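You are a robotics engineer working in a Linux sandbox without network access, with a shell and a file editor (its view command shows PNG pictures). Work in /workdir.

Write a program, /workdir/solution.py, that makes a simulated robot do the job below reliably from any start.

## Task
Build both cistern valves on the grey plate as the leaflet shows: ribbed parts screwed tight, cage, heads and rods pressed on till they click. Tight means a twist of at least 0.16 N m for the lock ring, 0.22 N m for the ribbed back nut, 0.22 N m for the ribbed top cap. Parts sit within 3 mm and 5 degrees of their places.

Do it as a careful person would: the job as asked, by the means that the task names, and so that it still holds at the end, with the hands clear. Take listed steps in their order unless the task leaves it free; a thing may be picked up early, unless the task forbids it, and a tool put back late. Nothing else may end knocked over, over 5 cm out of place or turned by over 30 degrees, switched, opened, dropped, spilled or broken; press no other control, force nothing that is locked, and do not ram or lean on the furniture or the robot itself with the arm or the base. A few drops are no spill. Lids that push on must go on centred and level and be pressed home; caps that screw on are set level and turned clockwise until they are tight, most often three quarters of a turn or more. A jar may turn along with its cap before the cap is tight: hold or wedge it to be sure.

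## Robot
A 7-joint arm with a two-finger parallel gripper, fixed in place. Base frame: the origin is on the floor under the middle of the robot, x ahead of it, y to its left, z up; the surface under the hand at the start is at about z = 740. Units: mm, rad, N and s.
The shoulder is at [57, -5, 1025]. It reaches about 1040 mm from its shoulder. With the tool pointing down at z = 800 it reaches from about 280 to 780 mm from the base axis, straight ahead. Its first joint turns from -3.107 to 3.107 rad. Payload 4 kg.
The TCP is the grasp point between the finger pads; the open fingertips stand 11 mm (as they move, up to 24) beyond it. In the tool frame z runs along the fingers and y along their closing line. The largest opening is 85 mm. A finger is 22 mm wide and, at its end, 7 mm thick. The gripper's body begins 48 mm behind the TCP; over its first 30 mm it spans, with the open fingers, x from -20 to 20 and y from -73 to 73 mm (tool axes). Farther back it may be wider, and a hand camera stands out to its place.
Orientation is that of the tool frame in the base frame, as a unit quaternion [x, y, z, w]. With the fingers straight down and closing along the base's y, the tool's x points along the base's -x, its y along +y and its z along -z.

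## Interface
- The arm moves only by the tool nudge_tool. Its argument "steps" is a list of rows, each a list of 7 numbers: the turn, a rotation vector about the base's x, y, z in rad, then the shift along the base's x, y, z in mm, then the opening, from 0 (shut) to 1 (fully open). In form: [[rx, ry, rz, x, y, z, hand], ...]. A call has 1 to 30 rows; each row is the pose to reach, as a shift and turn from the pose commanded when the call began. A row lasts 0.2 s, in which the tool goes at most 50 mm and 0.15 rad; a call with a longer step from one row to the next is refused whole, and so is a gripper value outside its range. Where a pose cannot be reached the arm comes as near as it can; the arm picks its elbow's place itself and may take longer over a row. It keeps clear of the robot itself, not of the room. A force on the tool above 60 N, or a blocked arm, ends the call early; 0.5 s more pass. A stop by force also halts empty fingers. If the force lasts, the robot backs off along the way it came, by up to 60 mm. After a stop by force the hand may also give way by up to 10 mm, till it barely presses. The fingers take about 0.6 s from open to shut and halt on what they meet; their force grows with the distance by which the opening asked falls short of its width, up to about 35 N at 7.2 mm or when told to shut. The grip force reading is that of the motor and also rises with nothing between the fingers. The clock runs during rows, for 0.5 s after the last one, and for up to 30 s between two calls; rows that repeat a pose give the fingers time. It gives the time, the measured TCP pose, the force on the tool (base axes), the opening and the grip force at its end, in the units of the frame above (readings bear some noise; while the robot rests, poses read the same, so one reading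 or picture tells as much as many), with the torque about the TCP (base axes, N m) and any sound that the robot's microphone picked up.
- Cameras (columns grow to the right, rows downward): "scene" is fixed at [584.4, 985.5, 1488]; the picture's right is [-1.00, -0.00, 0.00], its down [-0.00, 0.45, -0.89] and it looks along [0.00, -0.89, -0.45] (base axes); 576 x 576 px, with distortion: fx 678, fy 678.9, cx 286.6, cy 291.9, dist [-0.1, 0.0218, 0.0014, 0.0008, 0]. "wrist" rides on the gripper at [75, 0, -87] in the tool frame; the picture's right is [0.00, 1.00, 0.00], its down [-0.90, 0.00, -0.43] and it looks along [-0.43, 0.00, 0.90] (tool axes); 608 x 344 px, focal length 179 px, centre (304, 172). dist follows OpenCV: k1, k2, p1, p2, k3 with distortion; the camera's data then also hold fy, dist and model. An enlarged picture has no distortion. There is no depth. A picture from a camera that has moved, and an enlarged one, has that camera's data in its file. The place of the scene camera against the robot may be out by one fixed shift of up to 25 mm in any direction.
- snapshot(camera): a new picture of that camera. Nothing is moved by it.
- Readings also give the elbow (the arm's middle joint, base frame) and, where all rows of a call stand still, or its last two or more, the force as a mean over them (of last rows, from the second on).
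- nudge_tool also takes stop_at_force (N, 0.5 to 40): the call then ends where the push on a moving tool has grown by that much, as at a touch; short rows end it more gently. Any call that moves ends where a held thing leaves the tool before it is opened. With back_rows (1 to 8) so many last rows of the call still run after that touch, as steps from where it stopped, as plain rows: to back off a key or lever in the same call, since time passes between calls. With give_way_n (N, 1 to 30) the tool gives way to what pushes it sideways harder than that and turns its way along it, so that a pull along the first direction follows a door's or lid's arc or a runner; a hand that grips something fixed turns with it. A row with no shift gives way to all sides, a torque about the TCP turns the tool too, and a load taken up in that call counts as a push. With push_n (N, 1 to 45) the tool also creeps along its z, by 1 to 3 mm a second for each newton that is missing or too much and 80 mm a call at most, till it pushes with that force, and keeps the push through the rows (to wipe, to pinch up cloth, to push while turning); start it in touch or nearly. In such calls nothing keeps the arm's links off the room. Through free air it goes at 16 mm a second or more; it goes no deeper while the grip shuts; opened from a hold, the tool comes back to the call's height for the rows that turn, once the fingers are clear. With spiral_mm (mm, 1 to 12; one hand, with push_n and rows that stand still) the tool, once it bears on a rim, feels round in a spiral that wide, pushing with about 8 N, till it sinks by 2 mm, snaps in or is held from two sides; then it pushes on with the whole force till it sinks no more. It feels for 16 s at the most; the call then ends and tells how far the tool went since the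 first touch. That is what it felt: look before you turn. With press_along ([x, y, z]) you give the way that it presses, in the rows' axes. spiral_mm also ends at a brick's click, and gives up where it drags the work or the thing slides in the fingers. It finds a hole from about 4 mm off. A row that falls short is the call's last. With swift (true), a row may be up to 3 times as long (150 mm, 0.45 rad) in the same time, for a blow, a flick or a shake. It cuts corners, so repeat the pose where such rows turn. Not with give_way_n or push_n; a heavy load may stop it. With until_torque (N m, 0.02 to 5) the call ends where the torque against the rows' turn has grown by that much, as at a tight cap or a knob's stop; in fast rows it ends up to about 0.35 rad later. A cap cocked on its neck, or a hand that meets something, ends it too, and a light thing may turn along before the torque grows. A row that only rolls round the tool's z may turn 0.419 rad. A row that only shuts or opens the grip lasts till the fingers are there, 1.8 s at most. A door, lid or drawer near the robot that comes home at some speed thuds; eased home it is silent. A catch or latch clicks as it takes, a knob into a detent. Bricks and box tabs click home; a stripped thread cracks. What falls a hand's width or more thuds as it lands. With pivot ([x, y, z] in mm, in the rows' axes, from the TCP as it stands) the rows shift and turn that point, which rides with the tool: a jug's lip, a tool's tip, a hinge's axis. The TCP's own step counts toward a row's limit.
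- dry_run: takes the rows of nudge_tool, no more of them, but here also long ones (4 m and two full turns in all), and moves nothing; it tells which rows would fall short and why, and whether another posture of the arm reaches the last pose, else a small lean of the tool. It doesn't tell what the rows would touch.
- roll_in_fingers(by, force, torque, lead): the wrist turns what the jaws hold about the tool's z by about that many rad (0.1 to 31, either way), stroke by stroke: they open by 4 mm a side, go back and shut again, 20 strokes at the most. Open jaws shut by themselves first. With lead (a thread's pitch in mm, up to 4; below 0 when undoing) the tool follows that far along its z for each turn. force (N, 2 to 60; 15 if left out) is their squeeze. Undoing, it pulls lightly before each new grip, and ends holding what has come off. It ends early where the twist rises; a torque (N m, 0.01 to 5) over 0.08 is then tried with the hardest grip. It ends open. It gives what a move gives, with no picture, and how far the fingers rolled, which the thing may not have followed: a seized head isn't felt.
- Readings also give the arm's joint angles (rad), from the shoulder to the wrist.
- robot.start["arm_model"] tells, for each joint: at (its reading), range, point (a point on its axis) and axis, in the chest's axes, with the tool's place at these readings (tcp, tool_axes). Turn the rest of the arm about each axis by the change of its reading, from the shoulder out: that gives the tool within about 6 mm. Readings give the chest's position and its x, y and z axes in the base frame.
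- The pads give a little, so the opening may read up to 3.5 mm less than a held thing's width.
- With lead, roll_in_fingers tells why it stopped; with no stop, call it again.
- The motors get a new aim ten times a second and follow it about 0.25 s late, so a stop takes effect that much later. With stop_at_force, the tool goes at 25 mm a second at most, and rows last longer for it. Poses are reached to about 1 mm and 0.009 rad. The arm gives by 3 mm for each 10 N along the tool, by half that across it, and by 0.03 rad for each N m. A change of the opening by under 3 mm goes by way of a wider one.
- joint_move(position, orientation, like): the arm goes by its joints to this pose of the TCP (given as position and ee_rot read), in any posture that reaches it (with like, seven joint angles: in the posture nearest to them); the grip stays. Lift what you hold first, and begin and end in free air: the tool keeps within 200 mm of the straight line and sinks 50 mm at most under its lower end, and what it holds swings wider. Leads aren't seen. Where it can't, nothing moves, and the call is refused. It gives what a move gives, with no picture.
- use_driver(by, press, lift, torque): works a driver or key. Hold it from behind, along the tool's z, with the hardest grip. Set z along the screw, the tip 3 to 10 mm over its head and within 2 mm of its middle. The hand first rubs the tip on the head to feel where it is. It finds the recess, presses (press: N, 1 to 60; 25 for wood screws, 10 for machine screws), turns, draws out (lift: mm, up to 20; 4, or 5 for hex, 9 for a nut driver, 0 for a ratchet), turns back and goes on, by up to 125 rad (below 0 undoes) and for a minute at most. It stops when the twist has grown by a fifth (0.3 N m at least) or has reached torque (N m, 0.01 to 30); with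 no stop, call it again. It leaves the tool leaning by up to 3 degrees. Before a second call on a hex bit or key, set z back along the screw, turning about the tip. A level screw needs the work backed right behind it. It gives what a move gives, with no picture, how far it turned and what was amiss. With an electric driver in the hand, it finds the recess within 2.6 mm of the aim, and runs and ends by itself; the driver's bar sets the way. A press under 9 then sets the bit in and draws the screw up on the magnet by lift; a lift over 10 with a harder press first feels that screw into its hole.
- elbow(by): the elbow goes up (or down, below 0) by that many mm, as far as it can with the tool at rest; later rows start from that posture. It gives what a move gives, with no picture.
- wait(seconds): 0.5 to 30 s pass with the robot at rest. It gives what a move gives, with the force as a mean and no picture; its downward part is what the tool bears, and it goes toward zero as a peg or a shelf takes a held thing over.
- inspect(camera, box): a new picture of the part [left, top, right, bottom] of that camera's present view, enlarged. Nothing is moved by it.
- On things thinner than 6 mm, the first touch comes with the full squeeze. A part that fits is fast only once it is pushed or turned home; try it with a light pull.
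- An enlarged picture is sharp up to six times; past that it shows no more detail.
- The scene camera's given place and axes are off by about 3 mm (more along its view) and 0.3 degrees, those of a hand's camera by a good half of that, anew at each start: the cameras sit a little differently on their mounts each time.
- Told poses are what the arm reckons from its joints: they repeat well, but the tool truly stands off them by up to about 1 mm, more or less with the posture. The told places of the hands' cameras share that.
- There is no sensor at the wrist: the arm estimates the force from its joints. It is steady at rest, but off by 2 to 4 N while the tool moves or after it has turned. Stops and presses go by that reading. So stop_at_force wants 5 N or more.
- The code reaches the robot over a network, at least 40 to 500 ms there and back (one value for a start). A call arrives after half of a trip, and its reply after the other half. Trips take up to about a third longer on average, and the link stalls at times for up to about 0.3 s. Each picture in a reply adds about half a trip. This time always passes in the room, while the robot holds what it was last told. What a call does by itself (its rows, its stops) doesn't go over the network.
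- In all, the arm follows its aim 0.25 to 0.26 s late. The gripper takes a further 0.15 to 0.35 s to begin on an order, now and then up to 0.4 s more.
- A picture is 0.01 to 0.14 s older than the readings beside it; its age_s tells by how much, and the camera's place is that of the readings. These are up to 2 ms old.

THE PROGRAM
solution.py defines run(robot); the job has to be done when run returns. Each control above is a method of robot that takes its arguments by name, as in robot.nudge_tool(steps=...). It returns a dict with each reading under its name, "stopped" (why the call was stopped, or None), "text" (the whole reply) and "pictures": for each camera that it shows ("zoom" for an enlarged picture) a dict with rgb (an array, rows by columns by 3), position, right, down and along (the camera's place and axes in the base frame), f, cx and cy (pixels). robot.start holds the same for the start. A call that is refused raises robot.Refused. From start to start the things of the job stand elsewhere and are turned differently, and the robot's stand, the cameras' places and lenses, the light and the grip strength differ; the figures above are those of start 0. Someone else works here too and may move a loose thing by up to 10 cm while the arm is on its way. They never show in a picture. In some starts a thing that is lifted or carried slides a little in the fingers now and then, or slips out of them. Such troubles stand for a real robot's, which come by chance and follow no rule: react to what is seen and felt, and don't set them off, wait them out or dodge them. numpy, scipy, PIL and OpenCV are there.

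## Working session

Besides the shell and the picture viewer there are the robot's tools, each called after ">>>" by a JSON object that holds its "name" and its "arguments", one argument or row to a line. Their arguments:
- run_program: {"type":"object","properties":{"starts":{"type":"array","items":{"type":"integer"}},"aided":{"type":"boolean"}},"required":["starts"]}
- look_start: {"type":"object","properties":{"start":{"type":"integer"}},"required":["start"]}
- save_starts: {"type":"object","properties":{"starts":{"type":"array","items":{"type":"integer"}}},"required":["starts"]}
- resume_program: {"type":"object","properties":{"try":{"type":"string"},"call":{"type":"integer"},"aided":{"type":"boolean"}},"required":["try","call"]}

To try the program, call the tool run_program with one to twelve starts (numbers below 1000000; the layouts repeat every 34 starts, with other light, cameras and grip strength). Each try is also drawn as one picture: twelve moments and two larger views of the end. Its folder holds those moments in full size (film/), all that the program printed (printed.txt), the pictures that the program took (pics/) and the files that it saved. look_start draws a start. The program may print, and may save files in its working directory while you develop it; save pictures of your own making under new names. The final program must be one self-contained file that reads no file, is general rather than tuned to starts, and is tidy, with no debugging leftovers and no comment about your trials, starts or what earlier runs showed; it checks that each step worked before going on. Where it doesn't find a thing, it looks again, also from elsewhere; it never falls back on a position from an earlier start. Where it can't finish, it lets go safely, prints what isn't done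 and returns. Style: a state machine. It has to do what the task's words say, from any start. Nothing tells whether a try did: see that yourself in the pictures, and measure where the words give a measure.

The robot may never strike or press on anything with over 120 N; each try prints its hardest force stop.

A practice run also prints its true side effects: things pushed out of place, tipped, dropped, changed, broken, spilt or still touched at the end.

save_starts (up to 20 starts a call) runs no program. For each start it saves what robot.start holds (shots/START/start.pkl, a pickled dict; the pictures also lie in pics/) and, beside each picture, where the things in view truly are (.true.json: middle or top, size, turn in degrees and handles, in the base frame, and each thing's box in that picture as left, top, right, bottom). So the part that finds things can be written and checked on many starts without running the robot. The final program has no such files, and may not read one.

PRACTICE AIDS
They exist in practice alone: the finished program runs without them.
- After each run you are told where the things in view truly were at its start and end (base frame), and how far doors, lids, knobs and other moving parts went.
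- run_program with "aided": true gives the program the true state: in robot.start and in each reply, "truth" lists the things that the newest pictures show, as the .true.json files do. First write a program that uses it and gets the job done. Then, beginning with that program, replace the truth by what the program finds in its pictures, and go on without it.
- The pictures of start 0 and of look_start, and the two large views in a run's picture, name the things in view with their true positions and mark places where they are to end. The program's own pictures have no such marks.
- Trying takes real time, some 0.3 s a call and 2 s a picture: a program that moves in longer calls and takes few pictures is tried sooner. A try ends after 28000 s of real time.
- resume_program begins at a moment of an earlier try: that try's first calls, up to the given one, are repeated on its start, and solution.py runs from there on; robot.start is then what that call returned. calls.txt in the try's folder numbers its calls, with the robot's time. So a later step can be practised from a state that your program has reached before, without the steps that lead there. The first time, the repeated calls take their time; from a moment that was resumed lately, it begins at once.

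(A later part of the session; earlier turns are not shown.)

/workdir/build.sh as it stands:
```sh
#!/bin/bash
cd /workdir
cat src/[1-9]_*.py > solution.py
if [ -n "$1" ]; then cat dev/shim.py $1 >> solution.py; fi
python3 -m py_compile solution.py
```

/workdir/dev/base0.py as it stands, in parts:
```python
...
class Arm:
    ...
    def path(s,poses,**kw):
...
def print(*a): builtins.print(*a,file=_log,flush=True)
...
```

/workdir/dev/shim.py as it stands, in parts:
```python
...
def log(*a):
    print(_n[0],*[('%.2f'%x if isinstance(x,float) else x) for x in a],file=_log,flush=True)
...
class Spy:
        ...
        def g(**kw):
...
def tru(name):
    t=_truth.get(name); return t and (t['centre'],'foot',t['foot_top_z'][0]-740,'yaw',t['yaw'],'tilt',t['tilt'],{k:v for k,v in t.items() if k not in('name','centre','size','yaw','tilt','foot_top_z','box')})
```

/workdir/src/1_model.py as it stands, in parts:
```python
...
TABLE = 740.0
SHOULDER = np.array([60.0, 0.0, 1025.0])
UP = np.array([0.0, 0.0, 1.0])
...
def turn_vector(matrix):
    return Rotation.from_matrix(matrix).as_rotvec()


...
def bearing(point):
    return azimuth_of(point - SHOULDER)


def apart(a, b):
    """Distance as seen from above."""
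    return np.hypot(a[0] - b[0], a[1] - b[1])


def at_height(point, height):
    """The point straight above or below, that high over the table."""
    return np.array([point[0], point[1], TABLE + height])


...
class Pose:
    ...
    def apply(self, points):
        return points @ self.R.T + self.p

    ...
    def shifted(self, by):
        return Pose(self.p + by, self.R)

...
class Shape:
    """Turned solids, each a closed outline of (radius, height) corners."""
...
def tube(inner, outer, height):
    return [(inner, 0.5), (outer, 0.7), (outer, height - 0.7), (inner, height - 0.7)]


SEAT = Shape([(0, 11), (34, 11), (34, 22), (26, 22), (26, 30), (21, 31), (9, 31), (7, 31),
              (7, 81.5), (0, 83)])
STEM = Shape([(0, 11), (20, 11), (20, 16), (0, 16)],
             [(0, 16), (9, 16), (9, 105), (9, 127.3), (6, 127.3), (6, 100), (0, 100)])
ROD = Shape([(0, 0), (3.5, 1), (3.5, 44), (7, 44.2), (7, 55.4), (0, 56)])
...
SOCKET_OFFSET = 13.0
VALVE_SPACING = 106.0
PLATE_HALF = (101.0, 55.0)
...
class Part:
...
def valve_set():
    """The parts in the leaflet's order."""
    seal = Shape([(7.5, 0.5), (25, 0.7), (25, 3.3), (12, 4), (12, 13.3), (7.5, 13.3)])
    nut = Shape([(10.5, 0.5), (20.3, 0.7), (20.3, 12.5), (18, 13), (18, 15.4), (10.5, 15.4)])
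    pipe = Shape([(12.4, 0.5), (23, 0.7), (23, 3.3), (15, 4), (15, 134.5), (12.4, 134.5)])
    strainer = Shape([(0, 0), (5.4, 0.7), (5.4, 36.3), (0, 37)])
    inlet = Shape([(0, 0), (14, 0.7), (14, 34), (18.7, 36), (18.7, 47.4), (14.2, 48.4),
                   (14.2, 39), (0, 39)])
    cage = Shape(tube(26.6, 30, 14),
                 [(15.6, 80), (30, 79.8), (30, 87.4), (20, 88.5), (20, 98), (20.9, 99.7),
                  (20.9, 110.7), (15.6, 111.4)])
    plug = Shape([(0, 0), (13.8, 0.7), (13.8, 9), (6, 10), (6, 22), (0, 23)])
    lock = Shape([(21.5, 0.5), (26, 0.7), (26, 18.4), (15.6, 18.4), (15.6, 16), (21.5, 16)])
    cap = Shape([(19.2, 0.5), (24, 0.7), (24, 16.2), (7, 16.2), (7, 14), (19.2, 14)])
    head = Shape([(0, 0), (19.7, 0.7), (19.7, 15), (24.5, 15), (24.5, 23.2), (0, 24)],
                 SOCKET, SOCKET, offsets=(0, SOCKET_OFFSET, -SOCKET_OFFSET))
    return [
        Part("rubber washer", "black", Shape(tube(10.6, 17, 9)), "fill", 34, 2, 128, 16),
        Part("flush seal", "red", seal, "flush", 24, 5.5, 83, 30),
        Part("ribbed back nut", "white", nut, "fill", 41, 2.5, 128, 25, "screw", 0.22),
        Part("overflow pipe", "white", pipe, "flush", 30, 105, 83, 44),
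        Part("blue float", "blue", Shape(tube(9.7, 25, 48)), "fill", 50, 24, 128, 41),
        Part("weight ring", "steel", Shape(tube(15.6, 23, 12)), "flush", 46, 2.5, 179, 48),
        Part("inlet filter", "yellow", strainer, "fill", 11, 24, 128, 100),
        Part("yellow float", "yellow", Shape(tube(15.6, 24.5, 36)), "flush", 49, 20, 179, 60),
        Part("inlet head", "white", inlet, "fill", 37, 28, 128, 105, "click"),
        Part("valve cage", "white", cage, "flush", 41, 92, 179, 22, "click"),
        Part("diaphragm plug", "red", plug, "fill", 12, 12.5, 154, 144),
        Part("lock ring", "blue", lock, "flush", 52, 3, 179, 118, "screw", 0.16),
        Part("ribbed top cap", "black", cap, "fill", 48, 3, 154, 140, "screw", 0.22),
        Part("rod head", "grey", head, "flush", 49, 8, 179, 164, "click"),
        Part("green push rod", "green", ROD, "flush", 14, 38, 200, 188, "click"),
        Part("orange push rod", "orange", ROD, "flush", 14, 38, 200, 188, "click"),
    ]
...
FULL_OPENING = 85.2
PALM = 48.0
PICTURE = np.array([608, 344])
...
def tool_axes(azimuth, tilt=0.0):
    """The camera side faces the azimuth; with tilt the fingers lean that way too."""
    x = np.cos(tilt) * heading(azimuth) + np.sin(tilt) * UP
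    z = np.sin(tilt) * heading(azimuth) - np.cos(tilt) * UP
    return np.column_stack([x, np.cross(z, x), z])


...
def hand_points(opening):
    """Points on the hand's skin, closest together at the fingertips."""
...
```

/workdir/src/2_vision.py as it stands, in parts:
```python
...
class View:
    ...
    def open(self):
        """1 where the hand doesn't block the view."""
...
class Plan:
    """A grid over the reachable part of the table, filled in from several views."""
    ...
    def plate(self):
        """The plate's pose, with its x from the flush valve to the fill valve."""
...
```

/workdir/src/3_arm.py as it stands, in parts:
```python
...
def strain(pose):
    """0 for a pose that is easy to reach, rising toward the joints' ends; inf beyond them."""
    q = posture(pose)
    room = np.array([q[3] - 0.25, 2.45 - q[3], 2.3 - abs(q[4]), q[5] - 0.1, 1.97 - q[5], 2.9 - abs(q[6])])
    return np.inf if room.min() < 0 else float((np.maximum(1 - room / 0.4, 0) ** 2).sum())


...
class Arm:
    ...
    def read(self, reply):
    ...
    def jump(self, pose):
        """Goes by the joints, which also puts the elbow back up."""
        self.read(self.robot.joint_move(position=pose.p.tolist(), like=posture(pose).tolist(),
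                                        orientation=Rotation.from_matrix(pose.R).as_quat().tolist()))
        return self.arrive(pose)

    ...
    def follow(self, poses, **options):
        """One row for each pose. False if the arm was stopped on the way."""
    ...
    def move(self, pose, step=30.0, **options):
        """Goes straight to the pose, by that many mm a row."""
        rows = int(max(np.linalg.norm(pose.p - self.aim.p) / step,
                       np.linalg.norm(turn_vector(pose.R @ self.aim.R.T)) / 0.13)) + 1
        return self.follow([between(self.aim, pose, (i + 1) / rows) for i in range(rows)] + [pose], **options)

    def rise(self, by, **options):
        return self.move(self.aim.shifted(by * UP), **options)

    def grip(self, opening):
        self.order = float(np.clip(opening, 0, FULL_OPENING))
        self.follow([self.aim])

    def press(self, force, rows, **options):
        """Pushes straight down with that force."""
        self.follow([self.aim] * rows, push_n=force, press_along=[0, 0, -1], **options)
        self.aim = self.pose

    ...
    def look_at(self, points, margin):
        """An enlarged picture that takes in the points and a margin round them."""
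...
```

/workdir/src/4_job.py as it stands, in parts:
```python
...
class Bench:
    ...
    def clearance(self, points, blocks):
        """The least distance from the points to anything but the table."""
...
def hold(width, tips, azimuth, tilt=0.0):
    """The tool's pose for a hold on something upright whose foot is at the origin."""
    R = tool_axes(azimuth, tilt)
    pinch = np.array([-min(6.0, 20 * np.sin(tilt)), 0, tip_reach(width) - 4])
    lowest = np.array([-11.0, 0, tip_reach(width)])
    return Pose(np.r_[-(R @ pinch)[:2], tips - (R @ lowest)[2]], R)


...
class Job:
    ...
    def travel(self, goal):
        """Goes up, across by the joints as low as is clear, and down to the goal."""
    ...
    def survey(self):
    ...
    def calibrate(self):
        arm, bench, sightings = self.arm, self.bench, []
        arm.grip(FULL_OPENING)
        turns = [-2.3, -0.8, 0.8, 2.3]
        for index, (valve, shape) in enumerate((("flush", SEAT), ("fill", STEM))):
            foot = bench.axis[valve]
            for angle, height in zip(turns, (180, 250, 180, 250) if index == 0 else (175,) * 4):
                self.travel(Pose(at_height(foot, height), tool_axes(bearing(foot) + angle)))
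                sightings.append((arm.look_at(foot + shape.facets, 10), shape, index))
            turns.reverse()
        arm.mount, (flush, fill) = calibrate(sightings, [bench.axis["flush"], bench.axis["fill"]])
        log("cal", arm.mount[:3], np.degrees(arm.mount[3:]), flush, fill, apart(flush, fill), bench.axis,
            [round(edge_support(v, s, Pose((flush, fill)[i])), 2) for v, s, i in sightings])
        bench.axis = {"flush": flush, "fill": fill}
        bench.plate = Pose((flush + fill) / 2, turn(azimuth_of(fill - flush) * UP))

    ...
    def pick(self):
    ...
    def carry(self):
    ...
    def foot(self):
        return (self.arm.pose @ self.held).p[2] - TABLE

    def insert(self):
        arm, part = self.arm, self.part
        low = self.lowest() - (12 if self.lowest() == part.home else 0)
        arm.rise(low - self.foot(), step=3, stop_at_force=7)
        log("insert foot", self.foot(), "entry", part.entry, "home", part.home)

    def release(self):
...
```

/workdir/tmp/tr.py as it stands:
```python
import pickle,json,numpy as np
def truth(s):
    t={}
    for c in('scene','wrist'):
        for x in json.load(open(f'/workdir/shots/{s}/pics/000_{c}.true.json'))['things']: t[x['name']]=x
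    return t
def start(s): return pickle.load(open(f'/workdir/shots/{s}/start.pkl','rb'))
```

View /workdir/tmp/a.png

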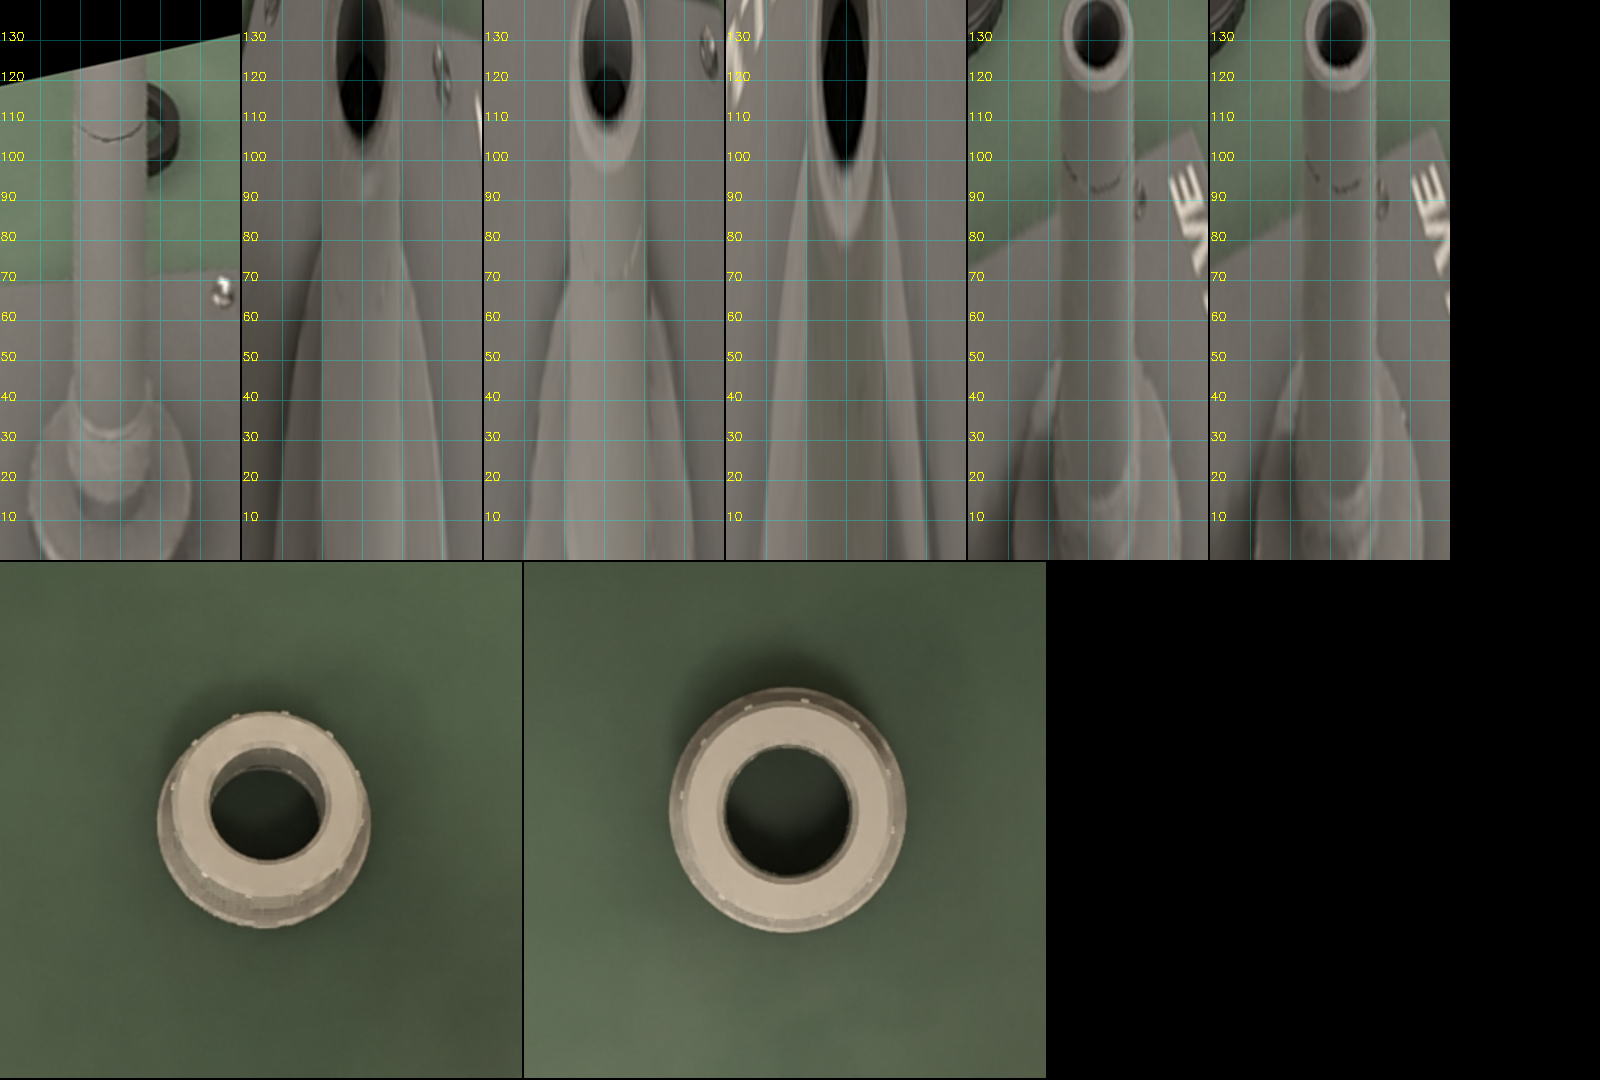

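View /workdir/tmp/b.png

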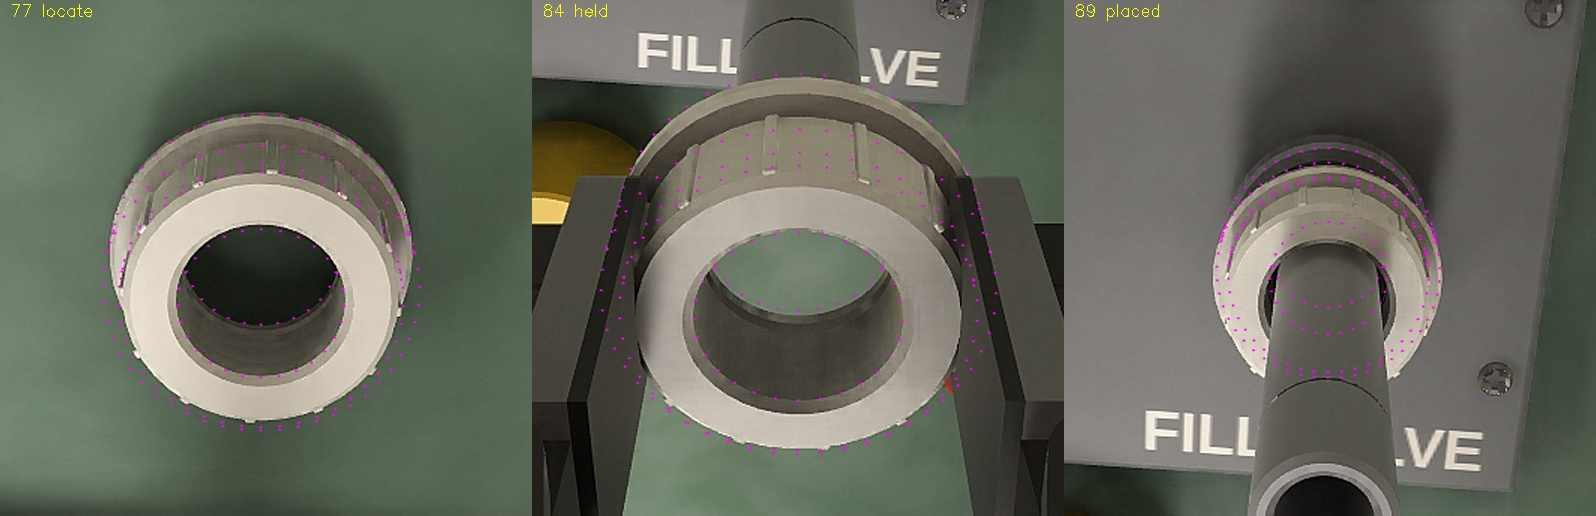

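```bash
cd /workdir && python3 - <<'E'
import re
p='src/1_model.py'; s=open(p).read()
s=s.replace("""STEM = Shape([(0, 11), (20, 11), (20, 16), (0, 16)],
             [(0, 16), (9, 16), (9, 105), (9, 127.3), (6, 127.3), (6, 100), (0, 100)])""","""STEM = Shape([(0, 12), (20, 12.3), (20, 19.3), (0, 20)],
             [(0, 20), (9, 20), (9, 110), (9, 131.3), (6, 131.3), (6, 100), (0, 100)])""")
s=s.replace("""SEAT = Shape([(0, 11), (34, 11), (34, 22), (26, 22), (26, 30), (21, 31), (9, 31), (7, 31),
              (7, 81.5), (0, 83)])""","""SEAT = Shape([(0, 12), (34, 12.3), (34, 23.3), (26, 24), (26, 31.3), (21, 32), (9, 32), (7, 32),
              (7, 83.3), (0, 84)])""")
s=s.replace("VALVE_SPACING = 106.0","VALVE_SPACING = 105.0")
s=s.replace("(10.5, 0.5), (20.3, 0.7), (20.3, 12.5), (18, 13), (18, 15.4), (10.5, 15.4)","(10.4, 0.5), (20.3, 0.7), (20.3, 2.5), (17, 3), (17, 15.2), (10.4, 15.2)")
a=s.index('        Part("rubber washer"'); b=s.index('    ]\n',a)
s=s[:a]+'''        Part("rubber washer", "black", Shape(tube(10.6, 17, 9)), "fill", 34, 2, 132, 20),
        Part("flush seal", "red", seal, "flush", 24, 5.5, 84, 32),
        Part("ribbed back nut", "white", nut, "fill", 34, 5, 132, 29, "screw", 0.22),
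        Part("overflow pipe", "white", pipe, "flush", 30, 105, 84, 36),
        Part("blue float", "blue", Shape(tube(9.7, 25, 48)), "fill", 50, 32, 132, 45),
        Part("weight ring", "steel", Shape(tube(15.6, 23, 12)), "flush", 46, 2.5, 171, 40),
        Part("inlet filter", "yellow", strainer, "fill", 11, 26, 132, 100),
        Part("yellow float", "yellow", Shape(tube(15.6, 24.5, 36)), "flush", 49, 22, 171, 52),
        Part("inlet head", "white", inlet, "fill", 37, 28, 132, 105, "click"),
        Part("valve cage", "white", cage, "flush", 41, 92, 171, 22, "click"),
        Part("diaphragm plug", "red", plug, "fill", 12, 12.5, 154, 144),
        Part("lock ring", "blue", lock, "flush", 52, 3, 171, 118, "screw", 0.16),
        Part("ribbed top cap", "black", cap, "fill", 48, 3, 154, 140, "screw", 0.22),
        Part("rod head", "grey", head, "flush", 49, 8, 171, 156, "click"),
        Part("green push rod", "green", ROD, "flush", 14, 38, 200, 180, "click"),
        Part("orange push rod", "orange", ROD, "flush", 14, 38, 200, 180, "click"),
'''+s[b:]
s=s.replace("PALM = 48.0","PALM = 44.0")
open(p,'w').write(s)
E
cat >> dev/shim.py <<'E'
def dump(view,name,pose,tag):
    t=_truth.get(name)
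    pic=dict(rgb=view.rgb,f=view.f,cx=view.centre[0]+.5,cy=view.centre[1]+.5,position=view.told.p,right=view.told.R[:,0],down=view.told.R[:,1],along=view.told.R[:,2])
    with open('views.pkl','ab') as f: pickle.dump(dict(n=_n[0],pic=pic,tool=(view.tool.p,view.tool.R),opening=view.opening,table=view.table,name=name,pose=None if pose is None else (pose.p,pose.R),tag=tag,truth=dict(_truth)),f)
def save_state(j):
    b=j.bench; pl=b.plan
    P=lambda x: None if x is None else (x.p,x.R)
    st=dict(n=_n[0],parts=[(P(p.pose),p.fitted) for p in b.parts],plate=P(b.plate),rack=b.rack,leaflets=b.leaflets,free=b.free,axis=b.axis,
            plan=(pl.points,pl.bare,pl.top),mount=j.arm.mount,table=j.arm.table,aim=P(j.arm.aim),order=j.arm.order)
    import gzip
    with gzip.open(f'state{_n[0]:04d}.gz','wb') as f: pickle.dump(st,f)
def load_state(j,blob):
    import gzip,base64
    st=pickle.loads(gzip.decompress(base64.b64decode(blob))); b=j.bench
    P=lambda x: None if x is None else Pose(*x)
    for p,(pose,fitted) in zip(b.parts,st['parts']): p.pose,p.fitted=P(pose),fitted
    b.plate,b.rack,b.leaflets,b.free,b.axis=P(st['plate']),st['rack'],st['leaflets'],st['free'],st['axis']
    b.plan=Plan.__new__(Plan); b.plan.points,b.plan.bare,b.plan.top=st['plan']; b.plan.views=[]
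    j.arm.mount,j.arm.table,j.arm.aim,j.arm.order=st['mount'],st['table'],P(st['aim']),st['order']
    _n[0]+=st['n']
_show=show
def show(view,shape,pose,tag,name=None):
    _show(view,shape,pose,tag); dump(view,name or _cur[0],pose,tag)
_cur=[None]
E
python3 - <<'E'
p='/workdir/src/4_job.py'; s=open(p).read()
s=s.replace('''        bench.axis = {"flush": flush''','''        for v, s, i in sightings: show(v, s, Pose((flush, fill)[i]), f"cal{id(v)%1000}", ("seat", "stem")[i])
        bench.axis = {"flush": flush''')
open(p,'w').write(s)
E
cat > dev/e2.py <<'E'
def touch(j,xy,h):
    a=j.arm; a.grip(0); j.travel(Pose(at_height(xy,h+24+25),tool_axes(bearing(xy))))
    a.rise(-15,step=5); a.rise(-20,step=0.8,stop_at_force=6); log('TOUCH',h,a.pose.p[2]-TABLE-24.2,a.force); a.rise(30)
def wind(j,torque):
    a,b,p=j.arm,j.bench,j.part; axis=b.axis['fill']; foot=40.; tilt=0.5
    blocks=b.blocks([q for q in b.parts if q.fitted and q.valve=='fill']); blocks=np.array([k for k in blocks if apart(k,axis)>3])
    angles=np.arange(2.8,-2.81,-0.14); best=[];run=[]
    for an in angles:
        po=hold(p.width,p.tips,bearing(axis)+an,tilt).shifted(at_height(axis,29))
        ok=strain(po)<0.5 and strain(po.shifted(60*UP))<1 and b.clearance(po.apply(hand_points(48)),blocks)>8
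        run=run+[an] if ok else []
        if len(run)>len(best): best=run
    best=best[:16] if best[0]<0 else best[-16:]
    log('stroke',best[0],best[-1])
    arc=lambda f:[hold(p.width,p.tips,bearing(axis)+an,tilt).shifted(at_height(axis,f)) for an in best]
    a.grip(50)
    s=arc(foot)[0]; pre=s.shifted(-50*s.R[:,2]); 
    j.travel(pre.shifted(70*UP)); a.move(pre,15,stop_at_force=10); a.move(s,8,stop_at_force=10)
    for k in range(16):
        v=a.look_at(at_height(axis,foot)+p.shape.facets,12); show(v,p.shape,Pose(at_height(axis,foot)),'wind'); log('truth',tru(p.name),'est',foot)
        a.grip(0); z0=a.pose.p[2]; A=arc(foot)
        ok=a.follow(A[1:]+[A[-1]],push_n=6,press_along=[0,0,-1],until_torque=torque); a.aim=a.pose
        foot+=a.pose.p[2]-z0; foot=max(foot,28)
        i=int(np.argmin([np.linalg.norm(turn_vector(q.R@a.pose.R.T)) for q in A]))
        log('stroke',k,'ok',ok,'dz',a.pose.p[2]-z0,'i',i)
        a.grip(48); A=arc(foot); a.follow(A[i::-1]+[A[0]])
        if not ok and i<4: break
    v=a.look_at(at_height(axis,foot)+p.shape.facets,12); show(v,p.shape,Pose(at_height(axis,foot)),'wind'); log('truth',tru(p.name),'est',foot)
    a.move(pre,15); a.rise(70)
def top(j,valve):
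    return max([{'fill':132,'flush':84}[valve]]+[_truth[q.name]['foot_top_z'][1]-740 for q in j.bench.parts if q.fitted and q.valve==valve and q.shape is not ROD])
def run(robot):
    j=Job(Spy(robot)); a=j.arm; j.survey(); j.calibrate(); b=j.bench
    touch(j,b.axis['fill'],132); touch(j,b.axis['flush'],84); touch(j,b.plate.apply(np.array([0,-45.,0])) if apart(b.plate.apply(np.array([0,-45.,0])),SHOULDER)<0 else b.plate.apply(np.array([-92,-45.,0])),12)
    for p in j.bench.parts:
        save_state(j)
        log('=====',p.name); j.part=p; _cur[0]=p.name; p.entry=top(j,p.valve)
        j.pick(); j.carry(); log('truth',tru(p.name)); j.insert()
        if p.fixing=='click':
            a.press(30,8); log('pressed foot',j.foot(),a.reply['text'][-300:] if p.name=='inlet head' else '')
        if p.fixing=='screw' and p.name!='ribbed back nut':
            a.look_at((a.pose@j.held).apply(p.shape.facets),8); log('truth',tru(p.name))
            if a.pose.R[2,2]>-0.998:
                f=j.foot(); a.grip(p.width+14); a.rise(50); g=hold(p.width,p.tips,bearing(b.axis[p.valve])).shifted(at_height(b.axis[p.valve],f)); a.jump(g.shifted(50*UP)); a.move(g,8,stop_at_force=8)
            for k in range(3):
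                r=a.read(a.robot.roll_in_fingers(by=12,lead=3,torque=p.torque*1.5)); a.aim=a.pose; a.order=a.opening; log(r['text'][:900].replace('\n',' | '))
                a.look_at((a.pose@j.held).apply(p.shape.facets),8); log('truth',tru(p.name))
                if r['stopped']: break
        j.release(); log('truth',tru(p.name))
        t=_truth[p.name]; p.pose.p[2]=t['foot_top_z'][0]
        if p.name=='ribbed back nut': save_state(j); wind(j,0.5)
E
./build.sh dev/e2.py; python3 - <<'E'
import sys; sys.path.append('/workdir/tmp')
from tr import *
for s in range(0,20,3):
    st=start(s); print(s,st['chest position'],st['position'],sorted(set(t['foot_top_z'][0] for t in truth(s).values())))
E
```

```text
0 [0.2, -0.1, 1024.9] [298.9, -302.4, 1144.1] [740.0]
3 [-0.1, -0.1, 1024.7] [433.7, -153.5, 1109.2] [740.0]
6 [0.0, 0.2, 1024.9] [276.4, -367.9, 1066.7] [740.0]
9 [-0.0, 0.0, 1024.9] [310.8, -331.8, 1074.8] [740.0]
12 [-0.0, 0.1, 1024.8] [495.9, -71.7, 1038.4] [740.0]
15 [-0.1, -0.0, 1024.8] [435.0, -148.1, 1098.5] [740.0]
18 [0.0, -0.1, 1024.7] [197.8, 415.1, 1047.2] [740.0]
```

>>> {"name": "run_program", "arguments": {
  "starts": [6],
  "aided": true
}}

```text
start 6: the program ran to its end; ended at 1158 s after 420 calls; force stops 1, the hardest at 64 N; side effects: none; picture: runs/008_start6/film.png
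truly, at the start (base frame, mm): flush seal middle [739.0, -167.0, 747.0], turned -125.0 degrees; overflow pipe middle [672.0, -351.0, 807.0], turned 99.0 degrees; weight ring middle [431.0, -180.0, 746.0], turned -45.0 degrees; yellow float middle [462.0, -250.0, 758.0], turned -168.0 degrees; rubber washer middle [289.0, -399.0, 744.0], turned 148.0 degrees; blue float middle [199.0, -672.0, 764.0], turned 131.0 degrees; inlet filter middle [142.0, -433.0, 758.0], turned -177.0 degrees; diaphragm plug middle [350.0, -304.0, 751.0], turned 51.0 degrees; valve cage middle [562.0, -178.0, 796.0], turned -151.0 degrees; lock ring middle [759.0, 29.0, 749.0], turned 72.0 degrees; rod head middle [599.0, 28.0, 758.0], turned 44.0 degrees; green push rod middle [292.0, -257.0, 768.0], turned 76.0 degrees; orange push rod middle [325.0, -447.0, 768.0], turned -92.0 degrees; ribbed back nut middle [563.0, -434.0, 748.0], turned -166.0 degrees; inlet head middle [384.0, -460.0, 764.0], turned 157.0 degrees; ribbed top cap middle [300.0, -570.0, 748.0], turned -35.0 degrees
truly, at the end (base frame, mm): overflow pipe middle [566.0, -283.0, 843.0], turned 99.0 degrees; weight ring middle [566.0, -283.0, 786.0], turned -45.0 degrees; yellow float middle [566.0, -283.0, 810.0], turned -106.0 degrees; rubber washer middle [289.0, -399.0, 744.0], turned 162.0 degrees; blue float middle [492.0, -357.0, 813.0], turned 171.0 degrees; diaphragm plug middle [492.0, -357.0, 906.0], turned -62.0 degrees; valve cage middle [565.0, -283.0, 820.0], turned -159.0 degrees; lock ring middle [565.0, -283.0, 879.0], turned 49.0 degrees; rod head middle [566.0, -283.0, 915.0], turned -139.0 degrees; green push rod middle [576.0, -274.0, 949.0], turned 92.0 degrees; orange push rod middle [711.0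, -297.0, 746.0], turned -64.0 degrees; ribbed back nut middle [491.0, -357.0, 781.0], turned -70.0 degrees; inlet head middle [492.0, -357.0, 882.0], turned -83.0 degrees; ribbed top cap middle [492.0, -357.0, 900.0], turned 86.0 degrees; leaflet middle [750.0, -549.0, 873.0], turned -134.0 degrees; rod stand middle [396.0, -580.0, 750.0], turned -135.0 degrees
```

```bash
cd /workdir; grep -v '  > ' runs/008_start6/log.txt | grep -v 'travel level\|found' | cut -c1-330
```

```text
43 cal [ 0.44 -0.9   2.02] [-0.12  0.02  0.  ] [ 565.36 -283.34  740.  ] [ 491.26 -357.61  740.  ] 104.91 {'flush': array([ 571.69, -281.45,  740.  ]), 'fill': array([ 496.31, -354.55,  740.  ])} [0.7, 0.75, 0.68, 0.73, 0.54, 0.47, 0.47, 0.47]
47 TOUCH 132 134.90 [0.5 0.9 2.4]
53 TOUCH 84 84.90 [-1.4 -0.3  1.3]
60 TOUCH 12 45.80 [-0.6  0.5 -2.3]
61 ===== rubber washer
61 grasp 0.00 (50, (np.float64(2.6645352591003757e-15), np.float64(0.0), 30.0))
66 locate [ 288.56 -398.99  740.  ] [-0.1   0.97  0.  ] 0.73
70 place 10.10 4.96
73 held [-10.76  -0.49   0.02] 0.00 free [-10.76  -0.49   0.02] [0. 0. 0.] 0.00
74 truth ([289.0, -399.0, 744.0], 'foot', 0.0, 'yaw', 162.0, 'tilt', 0, {})
75 insert foot 133.60 entry 132 home 20
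78 truth ([289.0, -399.0, 744.0], 'foot', 0.0, 'yaw', 162.0, 'tilt', 0, {})
78 ===== flush seal
78 grasp 0.21 (40, (np.float64(2.6645352591003757e-15), np.float64(0.0), np.float64(18.53076550367473)))
81 locate [ 738.25 -167.13  740.  ] [-1.11 -0.23  0.  ] 0.76
85 place 9.09 5.47
88 held [ 0.52 -0.8   0.  ] 0.69 free [ 0.27 -0.81  0.4 ] [ 0.04 -0.17  0.06] 0.69
89 truth ([565.0, -284.0, 839.0], 'foot', 92.0, 'yaw', -140.0, 'tilt', 0, {})
90 insert foot 31.90 entry 84 home 32
93 truth ([565.0, -283.0, 779.0], 'foot', 32.0, 'yaw', -140.0, 'tilt', 0, {})
93 ===== ribbed back nut
93 grasp 0.00 (50, (np.float64(2.6645352591003757e-15), np.float64(0.0), 30.0))
96 locate [ 562.5  -434.21  740.  ] [-1.13  1.    0.  ] 0.58
100 place 10.11 4.95
103 held [ 0.4   0.25 -0.  ] 0.49 free [ 1.67  0.24 -1.31] [-0.12 -2.27  0.08] 0.58
104 truth ([491.0, -357.0, 888.0], 'foot', 140.0, 'yaw', -166.0, 'tilt', 0, {})
105 insert foot 63.80 entry 132 home 29
108 truth ([491.0, -357.0, 788.0], 'foot', 40.0, 'yaw', -165.0, 'tilt', 0, {})
108 stroke 2.52 0.42
114 truth ([491.0, -357.0, 788.0], 'foot', 40.0, 'yaw', -165.0, 'tilt', 0, {}) est 40.00
116 stroke 0 ok True dz -0.70 i 15
119 truth ([491.0, -357.0, 787.0], 'foot', 39.0, 'yaw', 75.0, 'tilt', 0, {}) est 39.30
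121 stroke 1 ok True dz -0.70 i 15
124 truth ([491.0, -357.0, 787.0], 'foot', 39.0, 'yaw', -46.0, 'tilt', 0, {}) est 38.60
126 stroke 2 ok True dz -0.80 i 15
129 truth ([491.0, -357.0, 786.0], 'foot', 38.0, 'yaw', -164.0, 'tilt', 0, {}) est 37.80
131 stroke 3 ok True dz -0.90 i 15
134 truth ([491.0, -357.0, 785.0], 'foot', 37.0, 'yaw', 78.0, 'tilt', 0, {}) est 36.90
136 stroke 4 ok True dz -0.60 i 15
139 truth ([491.0, -357.0, 785.0], 'foot', 37.0, 'yaw', -40.0, 'tilt', 0, {}) est 36.30
141 stroke 5 ok True dz -0.70 i 15
144 truth ([491.0, -357.0, 784.0], 'foot', 36.0, 'yaw', -140.0, 'tilt', 0, {}) est 35.60
146 stroke 6 ok True dz -0.80 i 15
149 truth ([491.0, -357.0, 784.0], 'foot', 36.0, 'yaw', 139.0, 'tilt', 0, {}) est 34.80
151 stroke 7 ok True dz -0.50 i 15
154 truth ([491.0, -357.0, 784.0], 'foot', 36.0, 'yaw', 79.0, 'tilt', 0, {}) est 34.30
156 stroke 8 ok True dz -0.70 i 15
159 truth ([491.0, -357.0, 783.0], 'foot', 35.0, 'yaw', 14.0, 'tilt', 0, {}) est 33.60
161 stroke 9 ok True dz -0.60 i 15
164 truth ([491.0, -357.0, 783.0], 'foot', 35.0, 'yaw', -29.0, 'tilt', 0, {}) est 33.00
166 stroke 10 ok True dz -0.50 i 15
169 truth ([491.0, -357.0, 783.0], 'foot', 35.0, 'yaw', -93.0, 'tilt', 0, {}) est 32.50
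171 stroke 11 ok True dz -0.40 i 15
174 truth ([491.0, -357.0, 782.0], 'foot', 34.0, 'yaw', -155.0, 'tilt', 0, {}) est 32.10
176 stroke 12 ok True dz -0.40 i 15
179 truth ([491.0, -357.0, 782.0], 'foot', 34.0, 'yaw', 156.0, 'tilt', 0, {}) est 31.70
181 stroke 13 ok True dz -0.50 i 15
184 truth ([491.0, -357.0, 782.0], 'foot', 34.0, 'yaw', 94.0, 'tilt', 0, {}) est 31.20
186 stroke 14 ok True dz -0.10 i 15
189 truth ([491.0, -357.0, 781.0], 'foot', 33.0, 'yaw', 16.0, 'tilt', 0, {}) est 31.10
191 stroke 15 ok True dz -0.30 i 15
194 truth ([491.0, -357.0, 781.0], 'foot', 33.0, 'yaw', -67.0, 'tilt', 0, {}) est 30.80
196 ===== overflow pipe
196 grasp 3.28 (46, (np.float64(2.6645352591003757e-15), np.float64(0.1), 30.0))
200 locate [ 672.05 -351.81  740.  ] [-0.77 -0.54  0.  ] 0.59
204 place 0.00 30.00
207 held [0.24 0.19 0.02] 0.44 free [-0.03 -0.01 -0.13] [ 0.16 -0.2   0.02] 0.46
208 truth ([565.0, -283.0, 899.0], 'foot', 92.0, 'yaw', 99.0, 'tilt', 0, {})
209 insert foot 36.00 entry 84 home 36
212 truth ([565.0, -282.0, 844.0], 'foot', 36.0, 'yaw', 99.0, 'tilt', 0, {})
212 ===== blue float
212 grasp 0.06 (66, (np.float64(2.6645352591003757e-15), np.float64(0.0), 30.0))
215 locate [ 198.98 -672.73  740.  ] [0.28 0.96 0.  ] 0.75
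219 place 2.15 10.37
222 held [ 0.21  1.12 -0.  ] 0.59 free [0.35 1.2  0.27] [-0.18  1.69  0.01] 0.57
223 truth ([491.0, -357.0, 904.0], 'foot', 140.0, 'yaw', 171.0, 'tilt', 0, {})
225 insert foot 49.20 entry 132 home 45
228 truth ([492.0, -357.0, 813.0], 'foot', 49.0, 'yaw', 171.0, 'tilt', 0, {})
228 ===== weight ring
228 grasp 0.00 (62, (np.float64(2.6645352591003757e-15), np.float64(0.0), np.float64(15.359702465121657)))
232 locate [ 431.   -180.42  740.  ] [-0.26 -0.25  0.  ] 0.58
236 place 10.59 4.72
239 held [ 0.02  0.48 -0.  ] 0.59 free [-0.33  0.39  0.28] [ 0.45 -1.01  0.04] 0.61
240 truth ([566.0, -283.0, 925.0], 'foot', 179.0, 'yaw', -45.0, 'tilt', 0, {})
241 insert foot 106.80 entry 171.00 home 40
244 truth ([565.0, -282.0, 786.0], 'foot', 40.0, 'yaw', -45.0, 'tilt', 0, {})
244 ===== inlet filter
244 grasp 0.00 (27, (np.float64(2.6645352591003757e-15), np.float64(0.0), 30.0))
247 locate [ 142.46 -433.35  740.  ] [0.44 0.71 0.  ] 0.66
251 place 16.51 2.15
253 held [-0.26  0.81  0.  ] 0.41 free [-4.95  0.39  9.29] [1.46 5.33 0.02] 0.47
254 truth ([491.0, -357.0, 898.0], 'foot', 140.0, 'yaw', -137.0, 'tilt', 1, {})
255 insert foot 111.30 entry 132 home 100
258 truth ([492.0, -357.0, 869.0], 'foot', 111.0, 'yaw', -137.0, 'tilt', 0, {})
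258 ===== yellow float
258 grasp 0.57 (65, (np.float64(-1.1199999999999983), np.float64(0.0), np.float64(13.46727679261528)))
262 locate [ 462.07 -250.73  740.  ] [-0.46 -0.24  0.  ] 0.82
266 place 10.48 4.77
269 held [-1.02  0.11  0.  ] 0.68 free [-1.    0.19 -0.33] [-0.23 -0.53  0.02] 0.72
270 truth ([565.0, -284.0, 937.0], 'foot', 179.0, 'yaw', -103.0, 'tilt', 0, {})
272 insert foot 89.50 entry 171.00 home 52
275 truth ([565.0, -283.0, 810.0], 'foot', 52.0, 'yaw', -106.0, 'tilt', 0, {})
275 ===== inlet head
275 grasp 0.00 (53, (np.float64(2.6645352591003757e-15), np.float64(0.0), np.float64(18.566743526046512)))
279 locate [ 383.56 -460.21  740.  ] [-0.79  0.84  0.  ] 0.54
283 place 0.01 15.42
286 held [-0.05  0.12  0.  ] 0.38 free [ 1.78  0.23 -2.27] [-0.08 -0.82  0.01] 0.53
287 truth ([491.0, -358.0, 920.0], 'foot', 156.0, 'yaw', 173.0, 'tilt', 0, {})
288 insert foot 122.30 entry 148.00 home 105
289 pressed foot 116.99 695, 0.707, 0.002, 1.281, -0.003, 1.148, 0.019]
elbow: [266.9, -179.1, 1345.0]
joints allow a turn about the tool's z of: [3.665, -3.665]
chest position: [-0.7, 0.5, 1024.8]
chest axes: [[1.0, 0.0, 0.0007], [0.0, 1.0, -0.0005], [-0.0007, 0.0005, 1.0]]
heard: snap
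stops so far: 1, the hardest at 64 N
292 truth ([492.0, -357.0, 882.0], 'foot', 117.0, 'yaw', 174.0, 'tilt', 1, {})
292 ===== valve cage
292 grasp 0.00 (57, (np.float64(2.6645352591003757e-15), np.float64(0.0), np.float64(21.122871374235366)))
296 locate [ 562.06 -177.71  740.  ] [-0.81 -0.24  0.  ] 0.53
300 place 3.31 9.26
303 held [ 0.52 -0.05  0.  ] 0.29 free [0.21 0.33 0.14] [-0.25 -0.14 -0.  ] 0.30
304 truth ([565.0, -283.0, 975.0], 'foot', 179.0, 'yaw', -158.0, 'tilt', 0, {})
306 insert foot 24.20 entry 171.00 home 22
307 pressed foot 20.51 
310 truth ([566.0, -283.0, 820.0], 'foot', 24.0, 'yaw', -159.0, 'tilt', 0, {})
310 ===== diaphragm plug
310 grasp 0.00 (28, (np.float64(2.6645352591003757e-15), np.float64(0.0), 30.0))
314 locate [ 350.26 -304.52  740.  ] [-0.55  0.44  0.  ] 0.79
318 place 48.08 -6.76
321 held [-0.37  0.1   0.  ] 0.78 free [-1.54  0.15  4.55] [-0.55  9.13  0.13] 0.75
322 truth ([491.0, -358.0, 925.0], 'foot', 174.0, 'yaw', -163.0, 'tilt', 0, {})
323 insert foot 155.10 entry 166.00 home 144
326 truth ([491.0, -357.0, 907.0], 'foot', 155.0, 'yaw', -163.0, 'tilt', 0, {})
326 ===== lock ring
326 grasp 0.21 (68, (np.float64(2.6645352591003757e-15), np.float64(0.0), 30.0))
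330 locate [758.86  29.2  740.  ] [-0.79 -1.3   0.  ] 0.69
334 place 1.59 11.07
337 held [ 0.61  0.03 -0.  ] 0.63 free [ 0.55  0.06 -0.01] [-0.17 -0.73  0.01] 0.65
338 truth ([565.0, -283.0, 928.0], 'foot', 179.0, 'yaw', 50.0, 'tilt', 0, {})
339 insert foot 129.30 entry 171.00 home 118
340 truth ([566.0, -283.0, 879.0], 'foot', 129.0, 'yaw', 50.0, 'tilt', 0, {})
341 time_s: 820.5 | position: [564.9, -283.6, 893.1] | ee_rot: [0.982, -0.188, -0.002, -0.002] | force: [1.0, -0.4, 0.7] | ft_torque: [-0.09, 0.07, 0.04] | grip_width: 51.1 | grasp_force: 34.1 | joint angles: [-0.508, 0.766, 0.014, 1.211, -0.012, 1.168, 0.143] | elbow: [312.9, -147.0, 1328.2] | chest position: [-0.2, -0.0, 1024.
342 truth ([565.0, -284.0, 879.0], 'foot', 129.0, 'yaw', 49.0, 'tilt', 0, {})
345 truth ([565.0, -283.0, 879.0], 'foot', 129.0, 'yaw', 49.0, 'tilt', 0, {})
345 ===== ribbed top cap
345 grasp 0.04 (64, (np.float64(0.1400000000000028), np.float64(0.0), np.float64(17.153492095183488)))
349 locate [ 299.97 -570.44  740.  ] [-0.41  1.08  0.  ] 0.26
353 place 1.88 10.69
356 held [-0.16  1.42  0.  ] 0.31 free [-0.17  1.46 -0.14] [-0.14 -0.51  0.01] 0.31
357 truth ([491.0, -356.0, 935.0], 'foot', 186.0, 'yaw', -11.0, 'tilt', 0, {})
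358 insert foot 159.50 entry 178.00 home 140
359 truth ([491.0, -357.0, 908.0], 'foot', 159.0, 'yaw', -11.0, 'tilt', 0, {})
360 time_s: 904.8 | position: [491.2, -356.4, 920.5] | ee_rot: [0.026, 1.0, -0.003, 0.001] | force: [1.6, 1.5, -1.4] | mean force: [1.43, 1.36, -1.17] | ft_torque: [-0.13, 0.56, 0.14] | grip_width: 70.8 | grasp_force: 0.1 | joint angles: [-0.325, 0.757, 0.712, 1.292, -0.49, 1.26, -2.152] | elbow: [335.2, -100.0, 1326.9] | chest 
361 truth ([491.0, -357.0, 903.0], 'foot', 154.0, 'yaw', 21.0, 'tilt', 1, {})
362 time_s: 966.6 | position: [491.5, -356.8, 918.9] | ee_rot: [-0.258, 0.966, 0.003, -0.001] | force: [2.0, 2.2, -0.4] | mean force: [1.99, 2.23, -0.3] | ft_torque: [-0.32, 0.16, 0.05] | grip_width: 70.8 | grasp_force: 0.1 | joint angles: [-0.386, 0.744, 0.595, 1.274, -0.412, 1.25, -1.634] | elbow: [323.9, -114.0, 1331.9] | che
363 truth ([491.0, -357.0, 901.0], 'foot', 152.0, 'yaw', 53.0, 'tilt', 1, {})
364 time_s: 1027.9 | position: [491.5, -356.6, 919.6] | ee_rot: [-0.517, 0.856, 0.003, 0.001] | force: [1.0, 1.9, -0.5] | mean force: [1.05, 0.83, -0.4] | ft_torque: [-0.15, 0.22, 0.06] | grip_width: 70.8 | grasp_force: 0.0 | joint angles: [-0.452, 0.721, 0.463, 1.271, -0.323, 1.227, -1.131] | elbow: [308.9, -128.1, 1339.0] | ch
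365 truth ([492.0, -357.0, 900.0], 'foot', 152.0, 'yaw', 86.0, 'tilt', 1, {})
368 truth ([492.0, -357.0, 900.0], 'foot', 152.0, 'yaw', 86.0, 'tilt', 1, {})
368 ===== rod head
368 grasp 0.00 (65, (np.float64(2.6645352591003757e-15), np.float64(0.0), 30.0))
372 locate [598.55  28.14 740.  ] [-0.41 -1.13  0.  ] 0.58
376 place 0.81 14.82
379 held [0.2  0.33 0.  ] 0.46 free [-1.11  0.75  1.41] [-1.24 -1.73  1.16] 0.51
380 truth ([565.0, -283.0, 937.0], 'foot', 179.0, 'yaw', -138.0, 'tilt', 0, {})
381 insert foot 162.70 entry 171.00 home 156
382 pressed foot 157.00 
385 truth ([566.0, -283.0, 915.0], 'foot', 157.0, 'yaw', -139.0, 'tilt', 0, {})
385 ===== green push rod
385 grasp 0.35 (30, (np.float64(2.6645352591003757e-15), np.float64(0.0), 30.0))
389 locate [ 292.37 -257.15  740.  ] [-0.28  0.28  0.  ] 0.61
393 place 0.02 26.13
396 held [-0.33  0.38  0.  ] 0.53 free [-3.88  0.15  7.12] [0.72 3.5  0.01] 0.51
397 truth ([576.0, -274.0, 969.0], 'foot', 201.0, 'yaw', 92.0, 'tilt', 1, {})
398 insert foot 181.00 entry 193.00 home 180
399 pressed foot 180.11 
402 truth ([577.0, -274.0, 949.0], 'foot', 181.0, 'yaw', 92.0, 'tilt', 0, {})
402 ===== orange push rod
402 grasp 0.00 (30, (np.float64(2.6645352591003757e-15), np.float64(0.0), 30.0))
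406 locate [ 325.35 -447.58  740.  ] [-0.16  0.56  0.  ] 0.57
410 place 0.61 14.36
414 held [ 0.14 -0.36  0.  ] 0.69 free [ 0.56 -0.32 -1.51] [-0.09 -1.06 -0.  ] 0.70
415 truth ([559.0, -293.0, 969.0], 'foot', 201.0, 'yaw', -171.0, 'tilt', 0, {})
416 insert foot 193.00 entry 193.00 home 180
417 pressed foot 191.62 
420 truth ([729.0, -318.0, 746.0], 'foot', -5.0, 'yaw', 119.0, 'tilt', 85, {})
```

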